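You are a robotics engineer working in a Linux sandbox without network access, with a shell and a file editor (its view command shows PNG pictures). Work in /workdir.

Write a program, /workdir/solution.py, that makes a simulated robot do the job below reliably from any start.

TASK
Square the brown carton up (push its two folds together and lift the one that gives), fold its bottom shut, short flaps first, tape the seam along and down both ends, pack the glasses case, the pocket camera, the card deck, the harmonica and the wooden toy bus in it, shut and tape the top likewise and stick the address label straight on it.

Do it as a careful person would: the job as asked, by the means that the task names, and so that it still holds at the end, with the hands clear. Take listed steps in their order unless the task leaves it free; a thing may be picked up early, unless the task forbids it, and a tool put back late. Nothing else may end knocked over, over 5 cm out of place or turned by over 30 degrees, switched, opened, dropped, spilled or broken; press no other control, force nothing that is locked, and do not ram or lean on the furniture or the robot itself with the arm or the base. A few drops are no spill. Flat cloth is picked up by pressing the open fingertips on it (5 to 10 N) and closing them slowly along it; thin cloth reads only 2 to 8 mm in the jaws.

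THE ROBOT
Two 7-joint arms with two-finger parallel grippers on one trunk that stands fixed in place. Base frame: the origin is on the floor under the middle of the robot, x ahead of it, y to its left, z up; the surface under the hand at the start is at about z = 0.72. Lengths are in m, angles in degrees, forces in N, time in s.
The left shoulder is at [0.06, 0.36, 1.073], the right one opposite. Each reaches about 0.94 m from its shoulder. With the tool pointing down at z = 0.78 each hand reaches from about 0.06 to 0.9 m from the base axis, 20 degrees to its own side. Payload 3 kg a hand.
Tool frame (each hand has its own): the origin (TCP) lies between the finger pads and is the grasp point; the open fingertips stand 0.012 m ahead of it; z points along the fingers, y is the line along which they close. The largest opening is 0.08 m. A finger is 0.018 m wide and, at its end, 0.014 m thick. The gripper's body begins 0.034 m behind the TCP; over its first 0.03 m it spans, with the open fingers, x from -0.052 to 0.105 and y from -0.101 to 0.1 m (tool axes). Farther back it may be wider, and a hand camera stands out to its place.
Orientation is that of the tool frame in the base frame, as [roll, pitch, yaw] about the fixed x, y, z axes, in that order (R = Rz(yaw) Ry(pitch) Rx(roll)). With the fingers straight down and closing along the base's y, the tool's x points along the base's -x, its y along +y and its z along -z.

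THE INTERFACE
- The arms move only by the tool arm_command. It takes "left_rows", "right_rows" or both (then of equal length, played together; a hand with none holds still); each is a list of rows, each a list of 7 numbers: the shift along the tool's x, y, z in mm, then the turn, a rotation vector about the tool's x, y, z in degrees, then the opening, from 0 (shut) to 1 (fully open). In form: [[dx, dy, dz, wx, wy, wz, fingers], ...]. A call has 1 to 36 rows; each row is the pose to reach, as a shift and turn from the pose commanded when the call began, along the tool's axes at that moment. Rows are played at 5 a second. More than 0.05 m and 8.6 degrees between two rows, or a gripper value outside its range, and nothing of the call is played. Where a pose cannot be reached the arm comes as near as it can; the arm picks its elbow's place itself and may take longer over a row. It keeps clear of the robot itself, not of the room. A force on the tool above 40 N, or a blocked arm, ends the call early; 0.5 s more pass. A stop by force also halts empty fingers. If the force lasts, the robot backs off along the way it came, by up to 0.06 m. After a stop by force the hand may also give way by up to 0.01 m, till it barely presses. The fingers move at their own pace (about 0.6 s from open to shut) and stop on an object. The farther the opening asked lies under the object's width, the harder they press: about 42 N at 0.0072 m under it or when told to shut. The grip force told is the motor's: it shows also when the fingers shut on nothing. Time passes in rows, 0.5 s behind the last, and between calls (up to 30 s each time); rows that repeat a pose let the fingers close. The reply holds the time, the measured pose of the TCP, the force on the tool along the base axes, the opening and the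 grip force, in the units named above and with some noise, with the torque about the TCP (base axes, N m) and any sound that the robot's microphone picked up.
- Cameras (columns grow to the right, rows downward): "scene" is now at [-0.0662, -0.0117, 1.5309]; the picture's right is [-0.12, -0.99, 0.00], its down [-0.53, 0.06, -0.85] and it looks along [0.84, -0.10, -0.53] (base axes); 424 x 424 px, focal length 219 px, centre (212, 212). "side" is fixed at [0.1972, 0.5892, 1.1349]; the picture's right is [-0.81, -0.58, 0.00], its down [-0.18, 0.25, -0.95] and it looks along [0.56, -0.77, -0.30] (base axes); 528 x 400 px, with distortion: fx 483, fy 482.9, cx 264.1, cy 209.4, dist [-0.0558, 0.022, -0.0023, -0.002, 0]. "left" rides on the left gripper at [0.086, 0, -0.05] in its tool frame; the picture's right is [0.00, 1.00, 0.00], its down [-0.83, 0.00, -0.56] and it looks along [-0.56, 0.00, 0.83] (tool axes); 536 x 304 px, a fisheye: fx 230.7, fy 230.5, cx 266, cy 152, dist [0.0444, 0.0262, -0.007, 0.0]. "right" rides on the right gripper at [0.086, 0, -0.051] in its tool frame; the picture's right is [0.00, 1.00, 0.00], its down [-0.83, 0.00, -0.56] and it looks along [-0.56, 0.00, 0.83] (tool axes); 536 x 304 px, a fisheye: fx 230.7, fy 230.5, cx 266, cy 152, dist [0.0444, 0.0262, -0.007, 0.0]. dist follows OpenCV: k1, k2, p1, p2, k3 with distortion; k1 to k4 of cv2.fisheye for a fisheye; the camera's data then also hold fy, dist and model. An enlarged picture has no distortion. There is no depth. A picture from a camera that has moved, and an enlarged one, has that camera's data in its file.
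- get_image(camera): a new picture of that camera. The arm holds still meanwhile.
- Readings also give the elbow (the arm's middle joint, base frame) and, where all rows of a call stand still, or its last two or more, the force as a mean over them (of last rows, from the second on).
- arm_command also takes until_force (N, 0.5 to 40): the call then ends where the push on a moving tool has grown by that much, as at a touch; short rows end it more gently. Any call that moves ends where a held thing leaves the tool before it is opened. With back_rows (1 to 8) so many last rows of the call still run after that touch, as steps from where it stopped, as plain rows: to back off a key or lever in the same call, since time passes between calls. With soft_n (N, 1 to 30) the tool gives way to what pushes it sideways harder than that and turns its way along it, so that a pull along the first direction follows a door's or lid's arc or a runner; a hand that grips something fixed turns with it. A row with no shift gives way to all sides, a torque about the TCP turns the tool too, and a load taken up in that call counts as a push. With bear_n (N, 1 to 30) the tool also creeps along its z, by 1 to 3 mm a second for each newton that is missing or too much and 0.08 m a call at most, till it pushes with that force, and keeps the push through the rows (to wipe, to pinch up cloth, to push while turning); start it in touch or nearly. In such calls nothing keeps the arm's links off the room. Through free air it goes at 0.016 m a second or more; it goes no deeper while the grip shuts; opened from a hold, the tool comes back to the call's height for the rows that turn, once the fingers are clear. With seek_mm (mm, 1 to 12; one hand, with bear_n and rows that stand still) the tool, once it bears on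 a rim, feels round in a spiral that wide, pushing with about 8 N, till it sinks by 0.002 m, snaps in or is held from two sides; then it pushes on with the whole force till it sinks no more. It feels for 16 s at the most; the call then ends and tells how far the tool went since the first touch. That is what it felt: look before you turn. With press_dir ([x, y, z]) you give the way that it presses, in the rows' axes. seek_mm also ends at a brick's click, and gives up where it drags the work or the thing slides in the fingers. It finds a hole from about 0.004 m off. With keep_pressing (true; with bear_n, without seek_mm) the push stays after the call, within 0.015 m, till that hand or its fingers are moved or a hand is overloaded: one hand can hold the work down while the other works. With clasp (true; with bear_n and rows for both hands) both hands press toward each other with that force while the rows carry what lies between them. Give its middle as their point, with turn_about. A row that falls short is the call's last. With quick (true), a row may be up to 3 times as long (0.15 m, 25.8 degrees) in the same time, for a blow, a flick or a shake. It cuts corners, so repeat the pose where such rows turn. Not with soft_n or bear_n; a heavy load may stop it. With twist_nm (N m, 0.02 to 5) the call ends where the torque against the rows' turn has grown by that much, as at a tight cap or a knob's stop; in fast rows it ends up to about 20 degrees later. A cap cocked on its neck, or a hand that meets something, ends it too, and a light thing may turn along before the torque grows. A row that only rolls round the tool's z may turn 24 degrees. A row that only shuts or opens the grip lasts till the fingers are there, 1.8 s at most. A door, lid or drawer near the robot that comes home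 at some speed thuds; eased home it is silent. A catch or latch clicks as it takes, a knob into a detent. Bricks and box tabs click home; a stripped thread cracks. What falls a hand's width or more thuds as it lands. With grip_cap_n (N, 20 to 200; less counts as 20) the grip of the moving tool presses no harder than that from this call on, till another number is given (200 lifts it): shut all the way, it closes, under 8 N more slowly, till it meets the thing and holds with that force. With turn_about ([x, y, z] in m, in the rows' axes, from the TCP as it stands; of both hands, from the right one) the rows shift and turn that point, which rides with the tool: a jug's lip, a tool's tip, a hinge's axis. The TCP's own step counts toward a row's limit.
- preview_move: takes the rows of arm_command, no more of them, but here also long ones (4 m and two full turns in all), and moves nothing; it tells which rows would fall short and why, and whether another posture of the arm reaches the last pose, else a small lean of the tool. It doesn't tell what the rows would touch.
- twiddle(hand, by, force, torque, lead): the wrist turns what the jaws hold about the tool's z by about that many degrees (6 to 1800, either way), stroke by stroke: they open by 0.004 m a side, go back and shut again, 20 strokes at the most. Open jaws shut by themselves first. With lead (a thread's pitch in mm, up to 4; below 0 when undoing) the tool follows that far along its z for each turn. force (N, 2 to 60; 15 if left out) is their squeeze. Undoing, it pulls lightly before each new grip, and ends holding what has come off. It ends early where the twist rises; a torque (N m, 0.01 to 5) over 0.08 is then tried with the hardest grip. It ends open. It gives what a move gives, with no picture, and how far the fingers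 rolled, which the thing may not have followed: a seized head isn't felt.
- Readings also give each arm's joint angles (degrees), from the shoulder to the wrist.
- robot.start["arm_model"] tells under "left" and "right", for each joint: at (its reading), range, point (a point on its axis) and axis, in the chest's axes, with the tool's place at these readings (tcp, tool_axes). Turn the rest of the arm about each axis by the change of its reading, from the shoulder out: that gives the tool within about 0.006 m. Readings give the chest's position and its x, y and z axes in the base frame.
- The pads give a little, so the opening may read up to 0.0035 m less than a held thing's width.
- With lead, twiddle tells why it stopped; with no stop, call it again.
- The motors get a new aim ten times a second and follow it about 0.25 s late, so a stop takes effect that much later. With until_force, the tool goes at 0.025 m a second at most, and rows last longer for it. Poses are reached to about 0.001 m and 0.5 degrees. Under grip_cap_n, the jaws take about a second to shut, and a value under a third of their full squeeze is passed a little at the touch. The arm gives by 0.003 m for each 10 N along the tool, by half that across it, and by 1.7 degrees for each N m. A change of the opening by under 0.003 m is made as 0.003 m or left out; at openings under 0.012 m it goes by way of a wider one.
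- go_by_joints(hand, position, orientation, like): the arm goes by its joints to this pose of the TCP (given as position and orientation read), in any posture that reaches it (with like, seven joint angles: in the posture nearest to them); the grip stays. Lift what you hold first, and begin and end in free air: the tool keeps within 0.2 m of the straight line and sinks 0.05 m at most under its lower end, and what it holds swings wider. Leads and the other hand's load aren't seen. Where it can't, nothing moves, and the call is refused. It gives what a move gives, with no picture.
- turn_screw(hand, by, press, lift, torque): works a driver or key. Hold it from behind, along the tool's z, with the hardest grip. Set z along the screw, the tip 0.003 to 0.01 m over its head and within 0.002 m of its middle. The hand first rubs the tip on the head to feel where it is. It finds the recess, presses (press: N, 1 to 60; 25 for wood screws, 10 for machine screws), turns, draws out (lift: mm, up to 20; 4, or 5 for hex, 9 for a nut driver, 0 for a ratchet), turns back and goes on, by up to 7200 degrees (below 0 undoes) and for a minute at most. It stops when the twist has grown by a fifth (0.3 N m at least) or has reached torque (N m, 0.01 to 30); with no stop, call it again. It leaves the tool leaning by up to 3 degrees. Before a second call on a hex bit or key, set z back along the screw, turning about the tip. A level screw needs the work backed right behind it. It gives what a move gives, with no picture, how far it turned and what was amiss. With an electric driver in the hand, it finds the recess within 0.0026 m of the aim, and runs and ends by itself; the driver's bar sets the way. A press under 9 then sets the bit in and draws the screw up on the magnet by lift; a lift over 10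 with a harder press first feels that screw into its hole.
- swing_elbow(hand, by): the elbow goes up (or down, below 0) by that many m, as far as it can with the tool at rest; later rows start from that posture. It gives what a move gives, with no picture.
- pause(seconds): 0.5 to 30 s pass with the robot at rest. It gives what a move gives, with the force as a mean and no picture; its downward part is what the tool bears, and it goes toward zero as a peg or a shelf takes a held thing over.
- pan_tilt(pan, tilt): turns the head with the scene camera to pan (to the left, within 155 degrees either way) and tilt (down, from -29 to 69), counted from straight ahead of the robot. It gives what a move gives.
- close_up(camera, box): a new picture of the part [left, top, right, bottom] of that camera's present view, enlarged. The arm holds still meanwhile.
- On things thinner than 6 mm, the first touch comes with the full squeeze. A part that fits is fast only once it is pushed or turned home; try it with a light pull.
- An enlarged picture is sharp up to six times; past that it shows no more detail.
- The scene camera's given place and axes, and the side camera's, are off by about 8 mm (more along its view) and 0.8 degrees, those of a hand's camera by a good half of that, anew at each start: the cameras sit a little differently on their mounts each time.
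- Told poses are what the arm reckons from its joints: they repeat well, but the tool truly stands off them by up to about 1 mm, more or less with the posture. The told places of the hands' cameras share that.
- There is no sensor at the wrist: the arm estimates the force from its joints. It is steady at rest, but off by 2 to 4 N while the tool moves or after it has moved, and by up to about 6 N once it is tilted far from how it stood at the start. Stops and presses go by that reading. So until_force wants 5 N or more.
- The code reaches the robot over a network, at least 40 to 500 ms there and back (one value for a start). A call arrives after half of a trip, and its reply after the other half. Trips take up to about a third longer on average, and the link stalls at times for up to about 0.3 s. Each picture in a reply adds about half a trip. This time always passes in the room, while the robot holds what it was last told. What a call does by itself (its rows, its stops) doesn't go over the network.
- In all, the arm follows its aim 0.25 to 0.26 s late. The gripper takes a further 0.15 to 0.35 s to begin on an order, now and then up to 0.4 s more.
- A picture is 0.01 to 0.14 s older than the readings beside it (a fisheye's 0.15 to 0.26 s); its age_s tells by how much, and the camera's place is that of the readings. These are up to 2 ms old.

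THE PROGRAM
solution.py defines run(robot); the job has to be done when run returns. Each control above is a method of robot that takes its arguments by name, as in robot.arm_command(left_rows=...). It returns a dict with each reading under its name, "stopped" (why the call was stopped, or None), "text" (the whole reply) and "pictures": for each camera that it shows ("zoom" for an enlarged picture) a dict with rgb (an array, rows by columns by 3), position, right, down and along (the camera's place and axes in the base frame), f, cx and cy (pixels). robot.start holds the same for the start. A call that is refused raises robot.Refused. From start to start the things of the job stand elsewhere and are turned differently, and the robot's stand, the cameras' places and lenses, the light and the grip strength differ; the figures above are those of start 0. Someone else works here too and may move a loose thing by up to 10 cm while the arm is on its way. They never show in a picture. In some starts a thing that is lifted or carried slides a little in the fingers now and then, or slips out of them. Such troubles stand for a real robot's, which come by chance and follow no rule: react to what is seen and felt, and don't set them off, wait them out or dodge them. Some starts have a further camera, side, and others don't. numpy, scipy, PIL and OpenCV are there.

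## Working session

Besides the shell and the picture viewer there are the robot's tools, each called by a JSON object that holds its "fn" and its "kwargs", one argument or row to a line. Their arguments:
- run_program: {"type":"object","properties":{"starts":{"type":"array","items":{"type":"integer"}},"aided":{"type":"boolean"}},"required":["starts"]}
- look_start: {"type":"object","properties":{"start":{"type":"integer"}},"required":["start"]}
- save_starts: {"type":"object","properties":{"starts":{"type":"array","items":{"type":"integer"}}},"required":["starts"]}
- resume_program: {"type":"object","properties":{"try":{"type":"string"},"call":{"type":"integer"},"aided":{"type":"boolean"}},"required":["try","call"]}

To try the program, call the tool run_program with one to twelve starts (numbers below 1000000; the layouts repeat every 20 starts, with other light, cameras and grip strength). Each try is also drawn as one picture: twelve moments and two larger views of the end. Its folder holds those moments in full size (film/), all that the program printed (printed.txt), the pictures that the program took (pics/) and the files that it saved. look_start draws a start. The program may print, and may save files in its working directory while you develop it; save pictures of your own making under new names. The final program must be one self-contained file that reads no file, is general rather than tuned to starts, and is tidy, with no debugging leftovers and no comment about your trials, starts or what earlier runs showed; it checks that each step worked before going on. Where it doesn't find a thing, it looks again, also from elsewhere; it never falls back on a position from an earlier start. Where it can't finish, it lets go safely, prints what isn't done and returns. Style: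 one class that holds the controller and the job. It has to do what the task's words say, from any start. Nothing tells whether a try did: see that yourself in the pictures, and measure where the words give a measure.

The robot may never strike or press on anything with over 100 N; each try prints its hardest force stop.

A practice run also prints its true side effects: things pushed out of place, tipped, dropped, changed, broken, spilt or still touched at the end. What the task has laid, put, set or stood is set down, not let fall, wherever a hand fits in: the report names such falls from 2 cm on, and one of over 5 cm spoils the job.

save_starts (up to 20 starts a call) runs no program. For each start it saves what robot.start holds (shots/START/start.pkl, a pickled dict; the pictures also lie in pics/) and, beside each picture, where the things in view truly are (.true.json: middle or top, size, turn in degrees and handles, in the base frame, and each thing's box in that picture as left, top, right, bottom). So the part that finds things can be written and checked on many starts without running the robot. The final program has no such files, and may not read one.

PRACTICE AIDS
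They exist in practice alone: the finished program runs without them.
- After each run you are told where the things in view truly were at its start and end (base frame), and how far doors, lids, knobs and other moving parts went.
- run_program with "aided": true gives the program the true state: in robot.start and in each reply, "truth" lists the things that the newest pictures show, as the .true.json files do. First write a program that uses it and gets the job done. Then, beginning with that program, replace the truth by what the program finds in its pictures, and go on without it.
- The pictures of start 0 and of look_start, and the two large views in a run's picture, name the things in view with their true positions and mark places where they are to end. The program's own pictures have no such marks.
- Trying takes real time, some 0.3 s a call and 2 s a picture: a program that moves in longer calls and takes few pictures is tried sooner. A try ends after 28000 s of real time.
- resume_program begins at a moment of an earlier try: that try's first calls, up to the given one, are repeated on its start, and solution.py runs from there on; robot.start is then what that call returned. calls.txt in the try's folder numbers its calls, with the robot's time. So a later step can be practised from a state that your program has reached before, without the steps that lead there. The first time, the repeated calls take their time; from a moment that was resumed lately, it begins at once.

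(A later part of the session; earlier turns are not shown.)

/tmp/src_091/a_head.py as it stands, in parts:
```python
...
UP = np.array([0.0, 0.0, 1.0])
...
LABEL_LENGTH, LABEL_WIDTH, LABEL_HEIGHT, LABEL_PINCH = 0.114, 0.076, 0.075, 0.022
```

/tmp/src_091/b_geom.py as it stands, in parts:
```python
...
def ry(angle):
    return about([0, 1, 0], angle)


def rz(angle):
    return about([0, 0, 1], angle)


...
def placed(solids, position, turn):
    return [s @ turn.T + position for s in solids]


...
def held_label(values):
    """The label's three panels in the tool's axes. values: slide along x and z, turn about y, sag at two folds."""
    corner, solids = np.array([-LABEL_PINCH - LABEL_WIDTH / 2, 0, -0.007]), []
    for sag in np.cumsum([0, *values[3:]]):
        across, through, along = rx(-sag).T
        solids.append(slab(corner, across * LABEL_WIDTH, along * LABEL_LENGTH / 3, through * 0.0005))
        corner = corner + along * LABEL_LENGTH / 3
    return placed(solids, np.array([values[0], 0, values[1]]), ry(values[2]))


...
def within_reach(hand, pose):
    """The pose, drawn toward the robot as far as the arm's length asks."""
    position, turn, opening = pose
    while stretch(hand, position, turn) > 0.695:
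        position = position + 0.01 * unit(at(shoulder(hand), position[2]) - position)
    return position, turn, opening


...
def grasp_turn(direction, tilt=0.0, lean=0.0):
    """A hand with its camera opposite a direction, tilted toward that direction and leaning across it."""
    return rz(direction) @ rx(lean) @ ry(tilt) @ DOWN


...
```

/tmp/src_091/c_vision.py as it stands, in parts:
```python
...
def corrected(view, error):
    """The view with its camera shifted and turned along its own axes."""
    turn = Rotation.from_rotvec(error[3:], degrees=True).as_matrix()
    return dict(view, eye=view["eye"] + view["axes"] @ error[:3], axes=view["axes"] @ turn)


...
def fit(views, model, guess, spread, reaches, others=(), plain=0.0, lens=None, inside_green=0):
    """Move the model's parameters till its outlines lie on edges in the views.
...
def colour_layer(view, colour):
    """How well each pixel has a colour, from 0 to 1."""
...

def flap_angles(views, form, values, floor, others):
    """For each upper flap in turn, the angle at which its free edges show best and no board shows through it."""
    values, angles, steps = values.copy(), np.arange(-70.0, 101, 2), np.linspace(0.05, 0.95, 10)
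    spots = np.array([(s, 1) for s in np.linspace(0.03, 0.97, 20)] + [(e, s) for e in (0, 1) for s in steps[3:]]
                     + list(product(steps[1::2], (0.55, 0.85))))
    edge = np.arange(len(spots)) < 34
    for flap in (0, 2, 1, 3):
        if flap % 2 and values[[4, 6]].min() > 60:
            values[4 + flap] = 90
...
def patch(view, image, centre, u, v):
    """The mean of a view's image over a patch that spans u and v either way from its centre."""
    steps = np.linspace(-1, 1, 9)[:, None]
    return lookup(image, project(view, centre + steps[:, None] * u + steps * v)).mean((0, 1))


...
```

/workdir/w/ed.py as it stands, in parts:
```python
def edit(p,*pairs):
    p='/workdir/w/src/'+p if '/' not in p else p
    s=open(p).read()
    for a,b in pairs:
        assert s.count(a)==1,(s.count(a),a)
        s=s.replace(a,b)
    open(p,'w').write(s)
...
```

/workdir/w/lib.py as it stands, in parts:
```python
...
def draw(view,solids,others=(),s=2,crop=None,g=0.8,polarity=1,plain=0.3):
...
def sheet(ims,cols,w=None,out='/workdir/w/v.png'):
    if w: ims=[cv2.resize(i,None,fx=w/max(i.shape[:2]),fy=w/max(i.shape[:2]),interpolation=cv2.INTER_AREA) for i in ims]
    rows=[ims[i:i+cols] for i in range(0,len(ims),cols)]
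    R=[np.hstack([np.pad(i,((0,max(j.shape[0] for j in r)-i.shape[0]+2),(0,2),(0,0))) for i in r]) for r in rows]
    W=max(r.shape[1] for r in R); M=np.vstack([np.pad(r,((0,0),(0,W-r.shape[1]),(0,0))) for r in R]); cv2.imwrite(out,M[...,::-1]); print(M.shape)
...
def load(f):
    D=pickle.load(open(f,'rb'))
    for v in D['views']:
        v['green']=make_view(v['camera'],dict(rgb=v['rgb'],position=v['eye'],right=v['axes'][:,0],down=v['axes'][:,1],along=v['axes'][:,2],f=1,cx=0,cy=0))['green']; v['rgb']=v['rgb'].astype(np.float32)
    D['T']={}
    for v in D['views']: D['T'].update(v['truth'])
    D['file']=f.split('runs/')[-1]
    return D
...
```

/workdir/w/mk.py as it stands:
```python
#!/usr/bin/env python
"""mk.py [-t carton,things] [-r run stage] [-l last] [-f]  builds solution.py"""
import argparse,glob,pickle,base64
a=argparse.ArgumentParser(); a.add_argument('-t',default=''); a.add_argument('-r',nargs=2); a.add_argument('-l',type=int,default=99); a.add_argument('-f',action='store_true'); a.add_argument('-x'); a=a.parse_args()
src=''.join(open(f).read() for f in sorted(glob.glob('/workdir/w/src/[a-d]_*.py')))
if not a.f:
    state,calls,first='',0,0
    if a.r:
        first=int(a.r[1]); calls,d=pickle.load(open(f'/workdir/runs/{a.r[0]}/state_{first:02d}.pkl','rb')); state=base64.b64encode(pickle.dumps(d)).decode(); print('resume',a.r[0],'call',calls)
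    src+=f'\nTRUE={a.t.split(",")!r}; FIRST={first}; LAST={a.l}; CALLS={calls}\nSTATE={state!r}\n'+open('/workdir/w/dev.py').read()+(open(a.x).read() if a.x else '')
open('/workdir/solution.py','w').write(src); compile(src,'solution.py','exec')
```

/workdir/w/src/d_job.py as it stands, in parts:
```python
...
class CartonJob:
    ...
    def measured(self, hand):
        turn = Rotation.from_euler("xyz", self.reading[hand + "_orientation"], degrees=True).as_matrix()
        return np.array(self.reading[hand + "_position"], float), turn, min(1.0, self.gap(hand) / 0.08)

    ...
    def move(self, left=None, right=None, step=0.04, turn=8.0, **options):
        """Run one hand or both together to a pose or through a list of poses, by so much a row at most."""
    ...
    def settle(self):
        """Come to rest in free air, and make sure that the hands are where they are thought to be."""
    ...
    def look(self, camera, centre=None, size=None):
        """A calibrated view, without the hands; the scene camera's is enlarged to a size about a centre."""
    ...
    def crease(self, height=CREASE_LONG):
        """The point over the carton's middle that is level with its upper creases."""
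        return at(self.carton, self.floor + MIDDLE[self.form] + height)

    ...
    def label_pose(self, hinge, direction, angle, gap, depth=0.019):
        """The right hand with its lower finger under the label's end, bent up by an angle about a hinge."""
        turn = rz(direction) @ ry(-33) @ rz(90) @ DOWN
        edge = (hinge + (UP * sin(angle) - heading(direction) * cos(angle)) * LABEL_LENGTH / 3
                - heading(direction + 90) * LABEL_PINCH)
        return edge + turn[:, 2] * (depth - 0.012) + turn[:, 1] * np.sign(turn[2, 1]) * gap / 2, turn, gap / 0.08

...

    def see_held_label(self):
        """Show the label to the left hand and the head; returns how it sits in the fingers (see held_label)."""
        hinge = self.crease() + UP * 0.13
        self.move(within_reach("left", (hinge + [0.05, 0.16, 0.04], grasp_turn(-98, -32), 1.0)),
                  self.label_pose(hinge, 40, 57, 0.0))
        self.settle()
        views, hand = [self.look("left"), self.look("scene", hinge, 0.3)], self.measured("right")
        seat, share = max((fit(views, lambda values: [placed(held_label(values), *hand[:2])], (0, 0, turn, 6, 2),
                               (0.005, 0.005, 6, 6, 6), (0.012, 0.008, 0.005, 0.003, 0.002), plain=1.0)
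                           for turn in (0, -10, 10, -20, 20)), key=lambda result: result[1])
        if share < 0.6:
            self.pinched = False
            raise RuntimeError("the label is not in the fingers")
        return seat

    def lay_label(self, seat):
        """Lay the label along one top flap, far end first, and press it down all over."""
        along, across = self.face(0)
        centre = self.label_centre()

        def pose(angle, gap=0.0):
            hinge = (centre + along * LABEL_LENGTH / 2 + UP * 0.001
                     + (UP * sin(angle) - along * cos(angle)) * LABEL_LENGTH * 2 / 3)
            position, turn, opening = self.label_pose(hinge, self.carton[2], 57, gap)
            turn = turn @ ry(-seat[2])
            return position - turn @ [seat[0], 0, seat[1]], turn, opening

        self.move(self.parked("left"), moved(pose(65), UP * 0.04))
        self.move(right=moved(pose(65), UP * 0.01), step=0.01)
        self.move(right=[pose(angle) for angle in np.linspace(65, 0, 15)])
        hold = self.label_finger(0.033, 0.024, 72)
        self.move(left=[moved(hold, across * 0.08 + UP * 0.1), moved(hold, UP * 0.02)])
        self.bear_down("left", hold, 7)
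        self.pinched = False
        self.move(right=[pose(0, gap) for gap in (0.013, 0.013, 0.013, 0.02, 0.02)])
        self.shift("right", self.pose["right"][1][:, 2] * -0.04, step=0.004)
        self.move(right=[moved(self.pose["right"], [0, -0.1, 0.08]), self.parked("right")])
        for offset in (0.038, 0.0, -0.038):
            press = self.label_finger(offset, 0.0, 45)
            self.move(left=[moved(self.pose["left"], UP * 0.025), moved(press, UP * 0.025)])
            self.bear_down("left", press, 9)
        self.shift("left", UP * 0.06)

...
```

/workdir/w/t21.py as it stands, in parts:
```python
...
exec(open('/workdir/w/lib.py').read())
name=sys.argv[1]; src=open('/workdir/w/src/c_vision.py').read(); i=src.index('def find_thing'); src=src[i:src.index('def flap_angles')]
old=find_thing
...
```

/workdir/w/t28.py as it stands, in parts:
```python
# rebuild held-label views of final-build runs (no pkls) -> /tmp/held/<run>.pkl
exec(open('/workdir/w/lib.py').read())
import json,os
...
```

View /workdir/w/v.png

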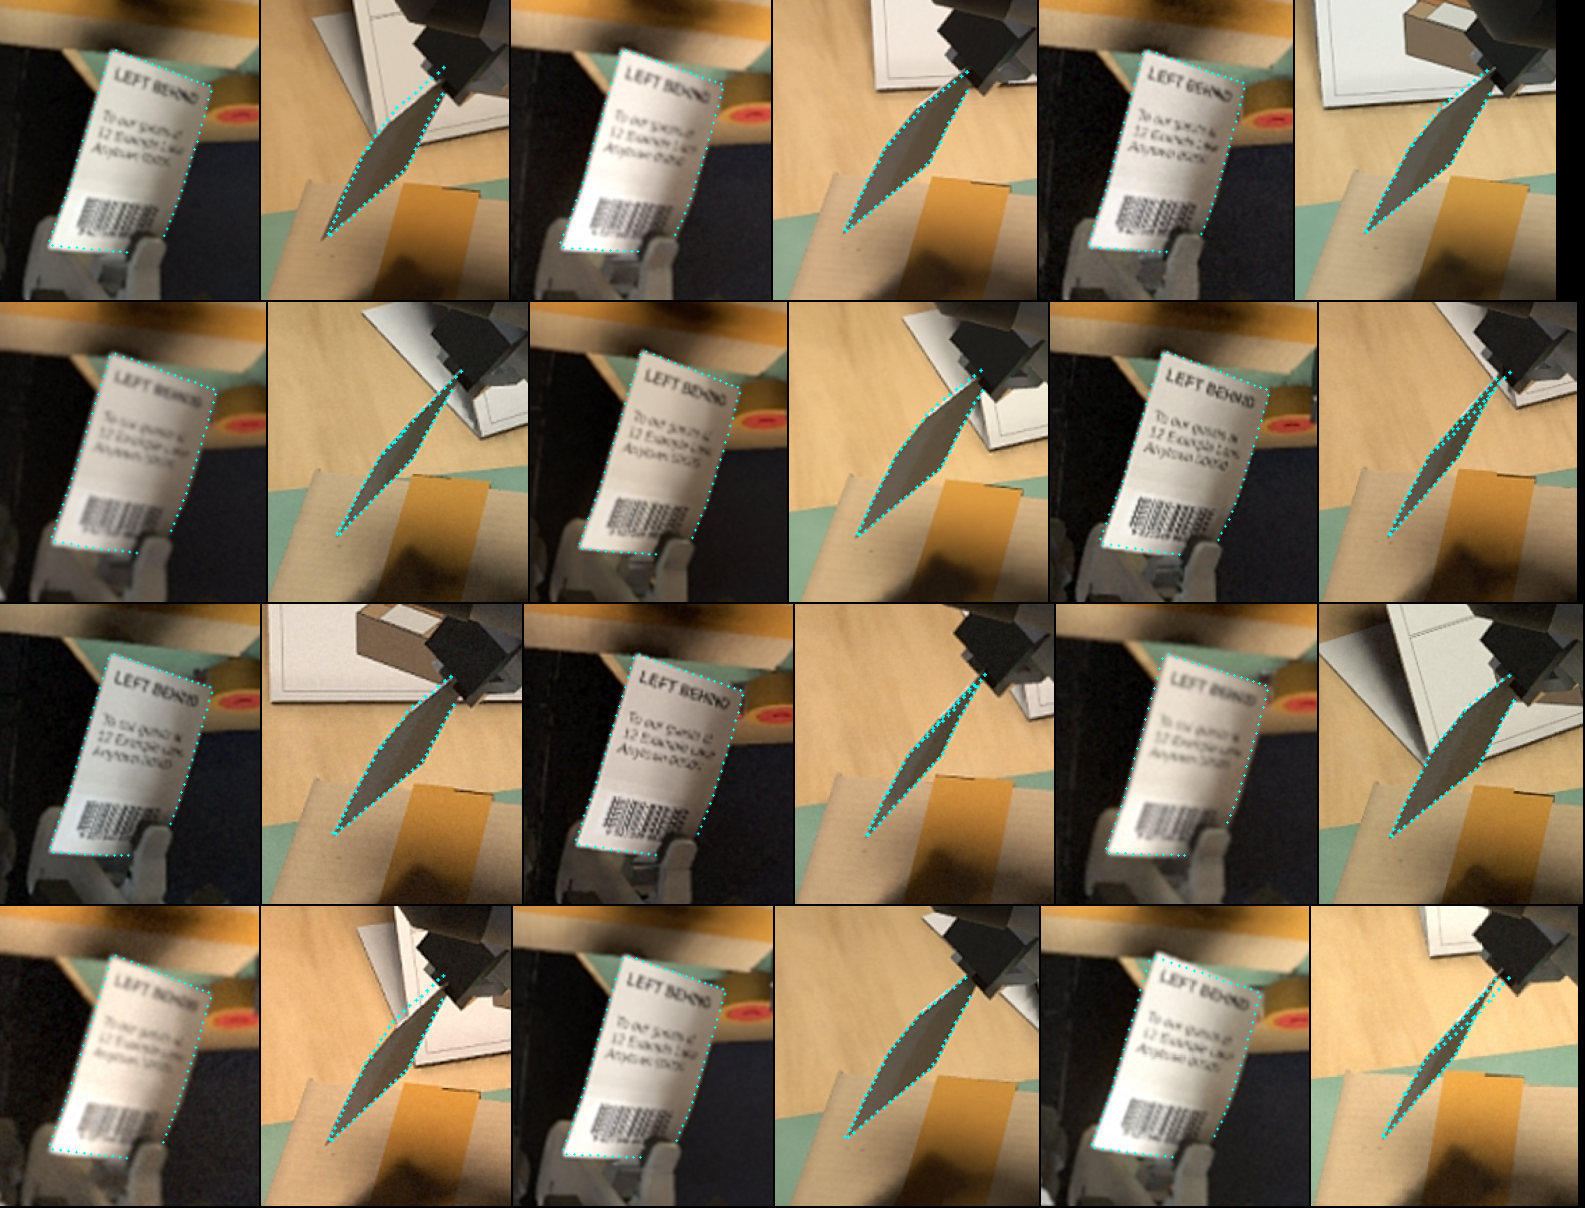

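```bash
cd /workdir; cat > /tmp/e.py <<'EOF'
import sys; sys.path.insert(0,'/workdir/w')
from ed import *
edit('b_geom.py',
('''    """The label's three panels in the tool's axes. values: slide along x and z, turn about y, sag at two folds."""''',
 '''    """The label's three panels in the tool's axes. values: slide along x and z, turn about y and z, two sags."""'''),
('np.cumsum([0, *values[3:]])','np.cumsum([0, *values[4:6]])'),
('np.array([values[0], 0, values[1]]), ry(values[2]))','np.array([values[0], 0, values[1]]), rz(values[3]) @ ry(values[2]))'))
edit('c_vision.py',
('''def flap_angles(''','''def fit_held_label(views, hand):
    """How the label sits in a hand (see held_label), and how much of its outline agrees with the views."""
    def model(values):
        return [placed(held_label(values), *hand[:2])]

    def lens(values, view):
        return corrected(view, np.r_[0, 0, 0, values[6:], 0]) if view["camera"] == "scene" else view

    return max((fit(views, model, (0, 0, turn, roll, 7, 2, 0, 0), (0.005, 0.005, 6, 6, 3, 3, 0.3, 0.3),
                    (0.012, 0.008, 0.005, 0.003, 0.002), plain=1.0, lens=lens)
                for turn in (0, -10, 10, -20, 20) for roll in (0, -8, 8)), key=lambda result: result[1])


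def flap_angles('''))
s=open('/workdir/w/src/d_job.py').read()
a=s.index('    def see_held_label'); b=s.index('    def lay_label')
s=s[:a]+'''    def see_held_label(self):
        """Show the label to the left hand and the head; returns how it sits in the fingers (see held_label).

        Where its outline can't be made out but its pale face shows, it is taken to sit as it was pinched.
        """
        hinge = self.crease() + UP * 0.13
        for direction in (40, 25):
            self.move(within_reach("left", (hinge + [0.05, 0.16, 0.04], grasp_turn(-98, -32), 1.0)),
                      self.label_pose(hinge, direction, 57, 0.0))
            self.settle()
            views, hand = [self.look("left"), self.look("scene", hinge, 0.3)], self.measured("right")
            seat, share = fit_held_label(views, hand)
            if share > 0.72:
                return seat
        position, turn, _ = hand
        if patch(views[0], colour_layer(views[0], "light"), position + turn @ [-LABEL_PINCH, 0, 0.035],
                 turn[:, 0] * 0.015, turn[:, 2] * 0.015) < 0.25:
            self.pinched = False
            raise RuntimeError("the label is not in the fingers")
        return np.zeros(3)

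'''+s[b:]
open('/workdir/w/src/d_job.py','w').write(s)
EOF
python /tmp/e.py; cat > w/t29.py <<'EOF'
exec(open('/workdir/w/lib.py').read())
ims=[]
def lens(values,view): return corrected(view,np.r_[0,0,0,values[6:8],0]) if view['camera']=='scene' else view
sets=[]
for f in sorted(glob.glob('/tmp/held/*.pkl')):
    D=pickle.load(open(f,'rb')); sets.append((f[-7:-4],D['views'],D['hand']))
for f in sorted(glob.glob('/workdir/runs/09*/v*_held.pkl')+glob.glob('/workdir/runs/08[7-9]*/v*_held.pkl')):
    D=load(f); sets.append((f.split('/')[-2],D['views'],D['views'][0]['hands']['right']))
for name,V,hand in sets:
    model=lambda values: [placed(held_label(values), *hand[:2])]
    seat,share=fit_held_label(V,hand); p,R=hand[:2]
    pale=patch(V[0],colour_layer(V[0],'light'),p+R@[-LABEL_PINCH,0,.035],R[:,0]*.015,R[:,2]*.015)
    off=patch(V[0],colour_layer(V[0],'light'),p+R@[-LABEL_PINCH-.07,0,.035],R[:,0]*.015,R[:,2]*.015)
    print(name,(seat*[1e3,1e3,1,1,1,1,1,1]).round(1),round(share,2),'pale %.2f beside %.2f'%(pale,off))
    if not name.isdigit():
        for v in V: ims.append(draw(lens(seat,v),model(seat),s=2 if v['camera']=='left' else 1,crop=50))
sheet(ims,6,w=300)
EOF
OMP_NUM_THREADS=1 python w/t29.py; grep -n "held\|seat" w/dev.py; cat /tmp/x1.py
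```

```text
100 [ 0.4  1.5  0.6 -0.5  6.4  2.2  0.2 -0. ] 1.0 pale 0.57 beside 0.03
101 [ 2.5  1.7 -0.3 -0.4  7.4  1.5 -0.   0.1] 1.0 pale 0.68 beside 0.04
102 [ 0.6  2.  -0.7 -0.6  7.4  1.4  0.  -0.1] 1.0 pale 0.57 beside 0.03
103 [-1.1  0.7 -0.2 -6.6  7.2  1.9 -0.   0. ] 0.97 pale 0.48 beside 0.02
104 [-0.9  4.1 -0.  -0.5  7.7  1.4  0.1 -0. ] 1.0 pale 0.43 beside 0.02
105 [ 0.4  3.5  0.2 -7.4  7.2  1.9 -0.1  0.2] 0.98 pale 0.51 beside 0.02
106 [ 0.3 -7.5  0.2 -0.6  6.8  1.9  0.  -0.1] 1.0 pale 0.48 beside 0.02
107 [ 1.3  0.4 -0.1 -7.4  7.   2.4 -0.   0.1] 0.99 pale 0.48 beside 0.02
108 [ 0.8 -6.1 -0.1  0.2  7.3  1.8  0.   0. ] 1.0 pale 0.59 beside 0.03
109 [-1.1  1.6  0.6 -3.2  6.5  2.   0.2 -0.1] 0.99 pale 0.60 beside 0.03
110 [-0.4  1.8 -0.1 -0.5  7.3  1.6 -0.1 -0.1] 1.0 pale 0.56 beside 0.03
111 [-1.   1.2  0.3 -7.5  7.2  2.  -0.1  0.2] 0.89 pale 0.63 beside 0.04
087_start54 [-1.   1.   1.7 -0.7  7.1  1.6  0.   0. ] 1.0 pale 0.79 beside 0.04
089_start54 [-1.5  1.8 -6.1 -0.5  6.8  1.5  0.1  0.1] 1.0 pale 0.15 beside 0.16
090_start54 [ 1.5 -4.  -8.6 -0.6  7.2  1.8 -0.  -0. ] 0.93 pale 0.64 beside 0.03
(302, 1633, 3)
110:    def see_held_label(s):
112:        try: return super().see_held_label()
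115:            if SEEN: s.report(s.keep('held', SEEN[:2]), 'label')

_peel = Dev.peel_label
def peel(s):
    def lp(*a):
        p, t, o = CartonJob.label_pose(s, *a)
        return p - t[:, 2] * 0.003, t @ ry(8), o
    s.label_pose = lp
    try: _peel(s)
    finally: del s.label_pose
Dev.peel_label = peel
```

View /workdir/w/v.png

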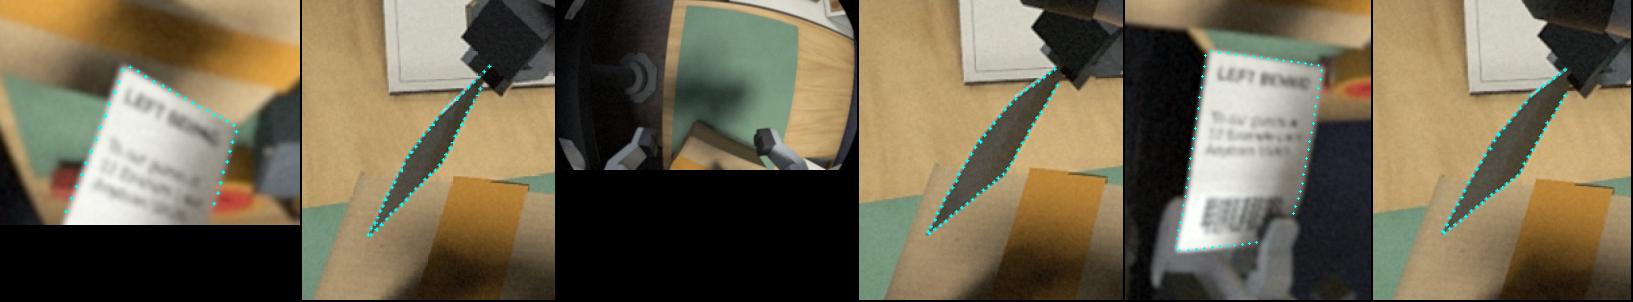

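```bash
cd /workdir
cat > /tmp/x2.py <<'EOF'

_fit = fit_held_label
def fit_held_label(views, hand):
    seat, share = _fit(views, hand)
    print('seat', seat.round(4), share)
    return seat, 0.5
EOF
python w/mk.py -r 086_start54 19 -x /tmp/x2.py; sed -n 105,120p w/dev.py
```

```text
resume 086_start54 call 530
            if t: log('   truth', n, t['centre'], 'yaw', t['yaw'], 'tilt', t['tilt'], t.get('foot_top_z'))
    def see_tape(s):
        del SEEN[:], MARKS[:]; super().see_tape(); s.keep('tape', SEEN[:2]); log('   TAPE', s.taped, np.round(MARKS, 2), ''.join(w[0] for w in s.sounds if w in ('rip', 'snap')))
    def see_inside(s, name):
        del SEEN[:]; ok = super().see_inside(name); log('   inside', name, ok, np.round(PATCHES[-1], 2)); s.report(s.keep('inside', SEEN[:1]), *s.packed); return ok
    def see_held_label(s):
        del SEEN[:], FITS[:]
        try: return super().see_held_label()
        finally:
            log('   HELD', [(np.round(v, 4), round(h, 2)) for v, h in sorted(FITS, key=lambda r: -r[1])[:2]])
            if SEEN: s.report(s.keep('held', SEEN[:2]), 'label')
    def see_label(s):
        del PATCHES[:]; super().see_label(); log('   LABEL', s.labelled, np.round(PATCHES, 2)); s.report(s.robot.truth, 'label', 'brown carton')
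    def back_off(s):
        log('   TROUBLE', s.stage, repr(sys.exc_info()[1])[:200]); super().back_off()
SHARES, SEEN, _fit_carton, _calibrate = [], [], fit_carton, calibrate
```

{"fn": "resume_program", "kwargs": {
  "try": "086_start54",
  "call": 530,
  "aided": true
}}

```text
start 54: the program ran to its end; ended at 1126 s after 12 calls; force stops 0; side effects: none; picture: runs/092_start54/film.png
truly, at the start (base frame, m): brown carton middle [0.717, -0.096, 0.731], turned -92.0 degrees; glasses case middle [0.889, 0.129, 0.746], turned -92.0 degrees; brown carton inside top [0.672, -0.094, 0.812], turned -92.0 degrees; pocket camera middle [0.791, 0.207, 0.743], turned -92.0 degrees; card deck middle [0.787, 0.086, 0.738], turned -92.0 degrees; harmonica middle [0.679, 0.136, 0.739], turned -92.0 degrees; wooden toy bus middle [0.696, -0.45, 0.746], turned -92.0 degrees; address label middle [0.825, -0.464, 0.804], turned -92.0 degrees; brown carton back bottom flap middle [0.621, -0.253, 0.74], turned to 0.0 degrees (shut 90.0, open 0.0); brown carton back wall middle [0.712, -0.255, 0.74], turned to 178.0 degrees (shut 90.0, open 0.0); brown carton front bottom flap middle [0.625, -0.093, 0.731], turned to 0.0 degrees (shut 90.0, open 0.0); brown carton left bottom flap middle [0.63, -0.063, 0.737], turned to 0.0 degrees (shut 90.0, open 0.0); green work board middle [0.744, -0.196, 0.724], turned -92.0 degrees
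truly, at the end (base frame, m): brown carton middle [0.658, -0.266, 0.781], turned 156.0 degrees; glasses case middle [0.694, -0.191, 0.749], turned 66.0 degrees; brown carton inside top [0.691, -0.191, 0.737], turned 156.0 degrees; pocket camera middle [0.621, -0.151, 0.75], turned 64.0 degrees; card deck middle [0.769, -0.22, 0.746], turned -115.0 degrees; harmonica middle [0.693, -0.19, 0.81], turned 66.0 degrees; wooden toy bus middle [0.693, -0.191, 0.783], turned 66.0 degrees; address label middle [0.826, -0.464, 0.804], turned -92.0 degrees; label feeder middle [0.852, -0.465, 0.766], turned -92.0 degrees; red tape gun middle [0.729, -0.591, 0.758], turned -4.0 degrees; brown carton left top flap middle [0.758, -0.22, 0.828], turned to 90.0 degrees (shut 90.0, open 0.0); brown carton front top flap middle [0.674, -0.229, 0.832], turned to 90.2 degrees (shut 90.0, open 0.0); brown carton left wall middle [0.795, -0.237, 0.781], turned to 91.1 degrees (shut 90.0, open 0.0); brown carton back top flap middle [0.71, -0.155, 0.832], turned to 90.3 degrees (shut 90.0, open 0.0); brown carton left bottom flap middle [0.758, -0.22, 0.734], turned to 89.7 degrees (shut 90.0, open 0.0); carton leaflet middle [1.124, -0.447, 0.853], turned -100.0 degrees
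truly, parts that move: brown carton back bottom flap turns from 90 (shut) to 0 (open) degrees: 0 at the start, 0 to 90.3 on the way, 90 at the end; brown carton back wall turns from 90 (shut) to 0 (open) degrees: 178 at the start, 45.4 to 178 on the way, 88.9 at the end; brown carton front bottom flap turns from 90 (shut) to 0 (open) degrees: 0 at the start, -2.6 to 90.3 on the way, 90 at the end; brown carton left bottom flap turns from 90 (shut) to 0 (open) degrees: 0 at the start, 0 to 144.5 on the way, 89.7 at the end; top bedroom chest drawer slides from 0 (shut) to 313 (open) mm: 0 at the start, 0 to 0 on the way, 0 at the end; brown carton left wall turns from 90 (shut) to 0 (open) degrees: 2 at the start, 2 to 134.6 on the way, 91.1 at the end; brown carton back top flap turns from 90 (shut) to 0 (open) degrees: 0 at the start, -70.5 to 90.3 on the way, 90.3 at the end; brown carton left top flap turns from 90 (shut) to 0 (open) degrees: 0 at the start, 0 to 145.1 on the way, 90 at the end
Gave up (fit_held_label() takes 2 positional arguments but 7 were given). Not done: stick the label on; take the hands away.
```

```bash
cd /workdir; sed -i 's/_fit\b/_held/g' /tmp/x2.py; cat /tmp/x2.py; python w/mk.py -r 086_start54 19 -x /tmp/x2.py
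```

```text
_held = fit_held_label
def fit_held_label(views, hand):
    seat, share = _held(views, hand)
    print('seat', seat.round(4), share)
    return seat, 0.5
resume 086_start54 call 530
```

{"fn": "resume_program", "kwargs": {
  "try": "086_start54",
  "call": 530,
  "aided": true
}}

```text
start 54: the program ran to its end; ended at 1203 s after 57 calls; force stops 0; side effects: none; picture: runs/093_start54/film.png
truly, at the start (base frame, m): brown carton middle [0.717, -0.096, 0.731], turned -92.0 degrees; glasses case middle [0.889, 0.129, 0.746], turned -92.0 degrees; brown carton inside top [0.672, -0.094, 0.812], turned -92.0 degrees; pocket camera middle [0.791, 0.207, 0.743], turned -92.0 degrees; card deck middle [0.787, 0.086, 0.738], turned -92.0 degrees; harmonica middle [0.679, 0.136, 0.739], turned -92.0 degrees; wooden toy bus middle [0.696, -0.45, 0.746], turned -92.0 degrees; address label middle [0.825, -0.464, 0.804], turned -92.0 degrees; brown carton back bottom flap middle [0.621, -0.253, 0.74], turned to 0.0 degrees (shut 90.0, open 0.0); brown carton back wall middle [0.712, -0.255, 0.74], turned to 178.0 degrees (shut 90.0, open 0.0); brown carton front bottom flap middle [0.625, -0.093, 0.731], turned to 0.0 degrees (shut 90.0, open 0.0); brown carton left bottom flap middle [0.63, -0.063, 0.737], turned to 0.0 degrees (shut 90.0, open 0.0); green work board middle [0.744, -0.196, 0.724], turned -92.0 degrees
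truly, at the end (base frame, m): brown carton middle [0.657, -0.266, 0.781], turned 156.0 degrees; address label middle [0.671, -0.139, 0.834], turned -115.0 degrees; red tape gun middle [0.729, -0.591, 0.758], turned -4.0 degrees; top bedroom chest drawer middle [0.15, -0.771, 1.037], slid to 0.0 (shut 0.0, open 0.313)
truly, parts that move: brown carton back bottom flap turns from 90 (shut) to 0 (open) degrees: 0 at the start, 0 to 0 on the way, 0 at the end; brown carton back wall turns from 90 (shut) to 0 (open) degrees: 178 at the start, 88.9 to 178 on the way, 88.9 at the end; brown carton front bottom flap turns from 90 (shut) to 0 (open) degrees: 0 at the start, 0 to 90 on the way, 90 at the end; brown carton left bottom flap turns from 90 (shut) to 0 (open) degrees: 0 at the start, 0 to 0 on the way, 0 at the end; brown carton front top flap turns from 90 (shut) to 0 (open) degrees: 90.2 at the start, 90.1 to 90.2 on the way, 90.1 at the end; brown carton back top flap turns from 90 (shut) to 0 (open) degrees: 90.3 at the start, 90.2 to 90.3 on the way, 90.2 at the end; brown carton right top flap turns from 90 (shut) to 0 (open) degrees: 90 at the start, 89.9 to 90 on the way, 89.9 at the end; brown carton left top flap turns from 90 (shut) to 0 (open) degrees: 90 at the start, 89.9 to 90 on the way, 89.9 at the end
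seat [ 0.0013 -0.0079  0.2326 -0.3478  7.0537  2.1859  0.0267 -0.0016] 1.0
seat [ 0.0013 -0.0077  0.2642 -0.2556  6.898   1.7705  0.0133  0.0033] 0.9298245614035088
The label lies 1.2 degrees off the carton's length.
The carton is packed, taped and labelled.
```

```bash
cd /workdir; python w/mk.py -f; python w/lint.py; wc -l solution.py; cp solution.py w/final_094.py; rm -rf /tmp/src_094; cp -r w/src /tmp/src_094
```

```text
1775 lines
1774 solution.py
```

{"fn": "run_program", "kwargs": {
  "starts": [112,113,114,115,116,117,118,119,123,125,127,131]
}}

```text
start 112: the program ran to its end; ended at 1430 s after 614 calls; force stops 0; side effects: none; picture: runs/094_start112/film.png
truly, at the start (base frame, m): brown carton middle [0.705, -0.11, 0.731], turned -90.0 degrees; glasses case middle [0.87, 0.12, 0.746], turned -90.0 degrees; brown carton inside top [0.66, -0.11, 0.812], turned -90.0 degrees; pocket camera middle [0.77, 0.195, 0.743], turned -90.0 degrees; card deck middle [0.77, 0.074, 0.738], turned -90.0 degrees; harmonica middle [0.66, 0.12, 0.739], turned -90.0 degrees; wooden toy bus middle [0.695, -0.465, 0.746], turned -90.0 degrees; address label middle [0.825, -0.475, 0.804], turned -90.0 degrees; top bedroom chest drawer middle [0.15, -0.771, 1.037], slid to 0.0 (shut 0.0, open 0.313); brown carton left bottom flap middle [0.618, -0.08, 0.737], turned to 0.0 degrees (shut 90.0, open 0.0); second bedroom chest drawer middle [0.15, -0.771, 0.816], slid to 0.0 (shut 0.0, open 0.313); brown carton left wall middle [0.705, -0.08, 0.737], turned to 2.0 degrees (shut 90.0, open 0.0); brown carton front bottom flap middle [0.614, -0.11, 0.731], turned to 0.0 degrees (shut 90.0, open 0.0); brown carton left top flap middle [0.792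, -0.08, 0.737], turned to 0.0 degrees (shut 90.0, open 0.0); small soap dish middle [0.785, 0.43, 0.732], turned -90.0 degrees
truly, at the end (base frame, m): brown carton middle [0.661, -0.264, 0.781], turned 158.0 degrees; glasses case middle [0.693, -0.187, 0.749], turned -112.0 degrees; brown carton inside top [0.692, -0.188, 0.737], turned 158.0 degrees; pocket camera middle [0.622, -0.153, 0.75], turned -114.0 degrees; card deck middle [0.768, -0.217, 0.746], turned 66.0 degrees; harmonica middle [0.693, -0.189, 0.81], turned 68.0 degrees; wooden toy bus middle [0.694, -0.19, 0.783], turned 68.0 degrees; address label middle [0.676, -0.139, 0.834], turned -112.0 degrees; red tape gun middle [0.736, -0.608, 0.758], turned -4.0 degrees; top bedroom chest drawer middle [0.15, -0.771, 1.037], slid to 0.0 (shut 0.0, open 0.313)
truly, parts that move: top bedroom chest drawer slides from 0 (shut) to 313 (open) mm: 0 at the start, 0 to 0 on the way, 0 at the end; brown carton left bottom flap turns from 90 (shut) to 0 (open) degrees: 0 at the start, 0 to 143.9 on the way, 89.7 at the end; second bedroom chest drawer slides from 0 (shut) to 313 (open) mm: 0 at the start, 0 to 0 on the way, 0 at the end; brown carton left wall turns from 90 (shut) to 0 (open) degrees: 2 at the start, 2 to 98.8 on the way, 91.4 at the end; brown carton front bottom flap turns from 90 (shut) to 0 (open) degrees: 0 at the start, -2.7 to 90.3 on the way, 90 at the end; brown carton left top flap turns from 90 (shut) to 0 (open) degrees: 0 at the start, 0 to 144.6 on the way, 89.9 at the end; brown carton right bottom flap turns from 90 (shut) to 0 (open) degrees: -0 at the start, -0 to 145 on the way, 89.7 at the end; brown carton right wall turns from 90 (shut) to 0 (open) degrees: 2 at the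 start, 2 to 92.3 on the way, 91.4 at the end
Trying again: stopped in row 5 (left hand): the held thing left the tool; the commanded pose is now the measured one
Trying again: stopped in row 4 (right hand): the held thing left the tool; the commanded pose is now the measured one
The label lies 0.0 degrees off the carton's length.
The carton is packed, taped and labelled.

start 113: the program ran to its end; ended at 1265 s after 596 calls; force stops 0; side effects: none; picture: runs/094_start113/film.png
truly, at the start (base frame, m): brown carton middle [0.703, -0.15, 0.731], turned -90.0 degrees; glasses case middle [0.867, 0.081, 0.746], turned -90.0 degrees; brown carton inside top [0.659, -0.15, 0.812], turned -90.0 degrees; pocket camera middle [0.767, 0.155, 0.743], turned -90.0 degrees; card deck middle [0.768, 0.034, 0.738], turned -90.0 degrees; harmonica middle [0.657, 0.08, 0.739], turned -90.0 degrees; wooden toy bus middle [0.695, -0.505, 0.746], turned -90.0 degrees; address label middle [0.825, -0.515, 0.804], turned -90.0 degrees; brown carton back bottom flap middle [0.613, -0.31, 0.74], turned to 0.0 degrees (shut 90.0, open 0.0); brown carton back wall middle [0.704, -0.31, 0.74], turned to 178.0 degrees (shut 90.0, open 0.0); brown carton left bottom flap middle [0.616, -0.12, 0.737], turned to 0.0 degrees (shut 90.0, open 0.0); green work board middle [0.734, -0.25, 0.724], turned -90.0 degrees; brown carton back top flap middle [0.795, -0.31, 0.74], turned to 0.0 degrees (shut 90.0, open 0.0); brown carton front bottom flap middle [0.612, -0.15, 0.731], turned to 0.0 degrees (shut 90.0, open 0.0); brown carton left wall middle [0.703, -0.12, 0.737], turned to 2.0 degrees (shut 90.0, open 0.0); label feeder middle [0.851, -0.514, 0.766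], turned -90.0 degrees
truly, at the end (base frame, m): brown carton middle [0.651, -0.262, 0.781], turned 155.0 degrees; glasses case middle [0.689, -0.191, 0.749], turned 65.0 degrees; brown carton inside top [0.686, -0.188, 0.737], turned 155.0 degrees; pocket camera middle [0.616, -0.152, 0.75], turned -118.0 degrees; card deck middle [0.761, -0.222, 0.746], turned -117.0 degrees; harmonica middle [0.689, -0.192, 0.81], turned 64.0 degrees; wooden toy bus middle [0.687, -0.19, 0.783], turned 66.0 degrees; address label middle [0.671, -0.141, 0.834], turned -113.0 degrees; red tape gun middle [0.731, -0.648, 0.758], turned 0.0 degrees; top bedroom chest drawer middle [0.15, -0.771, 1.037], slid to 0.0 (shut 0.0, open 0.313)
truly, parts that move: brown carton back bottom flap turns from 90 (shut) to 0 (open) degrees: 0 at the start, 0 to 90.3 on the way, 90 at the end; brown carton back wall turns from 90 (shut) to 0 (open) degrees: 178 at the start, 45.2 to 178 on the way, 88.3 at the end; brown carton left bottom flap turns from 90 (shut) to 0 (open) degrees: 0 at the start, 0 to 143 on the way, 89.7 at the end; brown carton back top flap turns from 90 (shut) to 0 (open) degrees: 0 at the start, -71.2 to 90.3 on the way, 90.2 at the end; brown carton front bottom flap turns from 90 (shut) to 0 (open) degrees: 0 at the start, -2.6 to 90.3 on the way, 90 at the end; brown carton left wall turns from 90 (shut) to 0 (open) degrees: 2 at the start, 2 to 99.9 on the way, 91.7 at the end; top bedroom chest drawer slides from 0 (shut) to 313 (open) mm: 0 at the start, 0 to 0 on the way, 0 at the end; brown carton left top flap turns from 90 (shut) to 0 (open) degrees: 0 at the start, 0 to 147.2 on the way, 89.9 at the end
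Trying again: no proper hold on the card deck
The label lies 1.6 degrees off the carton's length.
The carton is packed, taped and labelled.

start 114: the program ran to its end; ended at 1143 s after 542 calls; force stops 0; side effects: none; picture: runs/094_start114/film.png
truly, at the start (base frame, m): brown carton middle [0.717, -0.096, 0.731], turned -92.0 degrees; glasses case middle [0.889, 0.129, 0.746], turned -92.0 degrees; brown carton inside top [0.672, -0.094, 0.812], turned -92.0 degrees; pocket camera middle [0.791, 0.207, 0.743], turned -92.0 degrees; card deck middle [0.787, 0.086, 0.738], turned -92.0 degrees; harmonica middle [0.679, 0.136, 0.739], turned -92.0 degrees; wooden toy bus middle [0.696, -0.45, 0.746], turned -92.0 degrees; address label middle [0.825, -0.464, 0.804], turned -92.0 degrees; brown carton back bottom flap middle [0.621, -0.253, 0.74], turned to 0.0 degrees (shut 90.0, open 0.0); brown carton right bottom flap middle [0.624, -0.283, 0.734], turned to -0.0 degrees (shut 90.0, open 0.0); brown carton back wall middle [0.712, -0.255, 0.74], turned to 178.0 degrees (shut 90.0, open 0.0); brown carton front bottom flap middle [0.625, -0.093, 0.731], turned to 0.0 degrees (shut 90.0, open 0.0); brown carton left bottom flap middle [0.63, -0.063, 0.737], turned to 0.0 degrees (shut 90.0, open 0.0); green work board middle [0.744, -0.196, 0.724], turned -92.0 degrees; brown carton back top flap middle [0.803, -0.258, 0.74], turned to 0.0 degrees (shut 90.0, open 0.0); brown carton left wall middle [0.718, -0.065, 0.737], turned to 2.0 degrees (shut 90.0, open 0.0)
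truly, at the end (base frame, m): brown carton middle [0.657, -0.266, 0.781], turned 157.0 degrees; glasses case middle [0.688, -0.189, 0.749], turned 67.0 degrees; brown carton inside top [0.688, -0.19, 0.737], turned 157.0 degrees; pocket camera middle [0.613, -0.158, 0.75], turned 67.0 degrees; card deck middle [0.761, -0.221, 0.746], turned 67.0 degrees; harmonica middle [0.689, -0.19, 0.81], turned 67.0 degrees; wooden toy bus middle [0.689, -0.191, 0.783], turned 67.0 degrees; address label middle [0.671, -0.141, 0.834], turned -112.0 degrees; red tape gun middle [0.731, -0.591, 0.758], turned -3.0 degrees; top bedroom chest drawer middle [0.15, -0.771, 1.037], slid to 0.0 (shut 0.0, open 0.313)
truly, parts that move: brown carton back bottom flap turns from 90 (shut) to 0 (open) degrees: 0 at the start, 0 to 90.3 on the way, 90 at the end; brown carton right bottom flap turns from 90 (shut) to 0 (open) degrees: -0 at the start, -0 to 145.7 on the way, 89.7 at the end; brown carton back wall turns from 90 (shut) to 0 (open) degrees: 178 at the start, 46 to 178 on the way, 90.6 at the end; brown carton front bottom flap turns from 90 (shut) to 0 (open) degrees: 0 at the start, -2.7 to 90.3 on the way, 90 at the end; brown carton left bottom flap turns from 90 (shut) to 0 (open) degrees: 0 at the start, 0 to 144.6 on the way, 89.7 at the end; brown carton back top flap turns from 90 (shut) to 0 (open) degrees: 0 at the start, -70 to 90.3 on the way, 90.2 at the end; brown carton left wall turns from 90 (shut) to 0 (open) degrees: 2 at the start, 2 to 98.5 on the way, 89.4 at the end; top bedroom chest drawer slides from 0 (shut) to 313 (open) mm: 0 at the start, 0 to 0 on the way, 0 at the end
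The label lies 0.5 degrees off the carton's length.
The carton is packed, taped and labelled.

start 115: the program ran to its end; ended at 1437 s after 713 calls; force stops 0; side effects: none; picture: runs/094_start115/film.png
truly, at the start (base frame, m): brown carton middle [0.708, -0.102, 0.731], turned -91.0 degrees; glasses case middle [0.878, 0.124, 0.746], turned -91.0 degrees; brown carton inside top [0.664, -0.101, 0.812], turned -91.0 degrees; pocket camera middle [0.78, 0.201, 0.743], turned -91.0 degrees; card deck middle [0.777, 0.08, 0.738], turned -91.0 degrees; harmonica middle [0.668, 0.129, 0.739], turned -91.0 degrees; wooden toy bus middle [0.69, -0.457, 0.746], turned -91.0 degrees; address label middle [0.82, -0.47, 0.804], turned -91.0 degrees; brown carton right bottom flap middle [0.617, -0.29, 0.734], turned to -0.0 degrees (shut 90.0, open 0.0); brown carton back bottom flap middle [0.613, -0.26, 0.74], turned to 0.0 degrees (shut 90.0, open 0.0); brown carton back wall middle [0.705, -0.262, 0.74], turned to 178.0 degrees (shut 90.0, open 0.0); green work board middle [0.736, -0.203, 0.724], turned -91.0 degrees; brown carton back top flap middle [0.796, -0.264, 0.74], turned to 0.0 degrees (shut 90.0, open 0.0); brown carton left bottom flap middle [0.621, -0.07, 0.737], turned to 0.0 degrees (shut 90.0, open 0.0); brown carton front bottom flap middle [0.617, -0.1, 0.731], turned to 0.0 degrees (shut 90.0, open 0.0); red tape gun middle [0.721, -0.597, 0.758], turned -1.0 degrees
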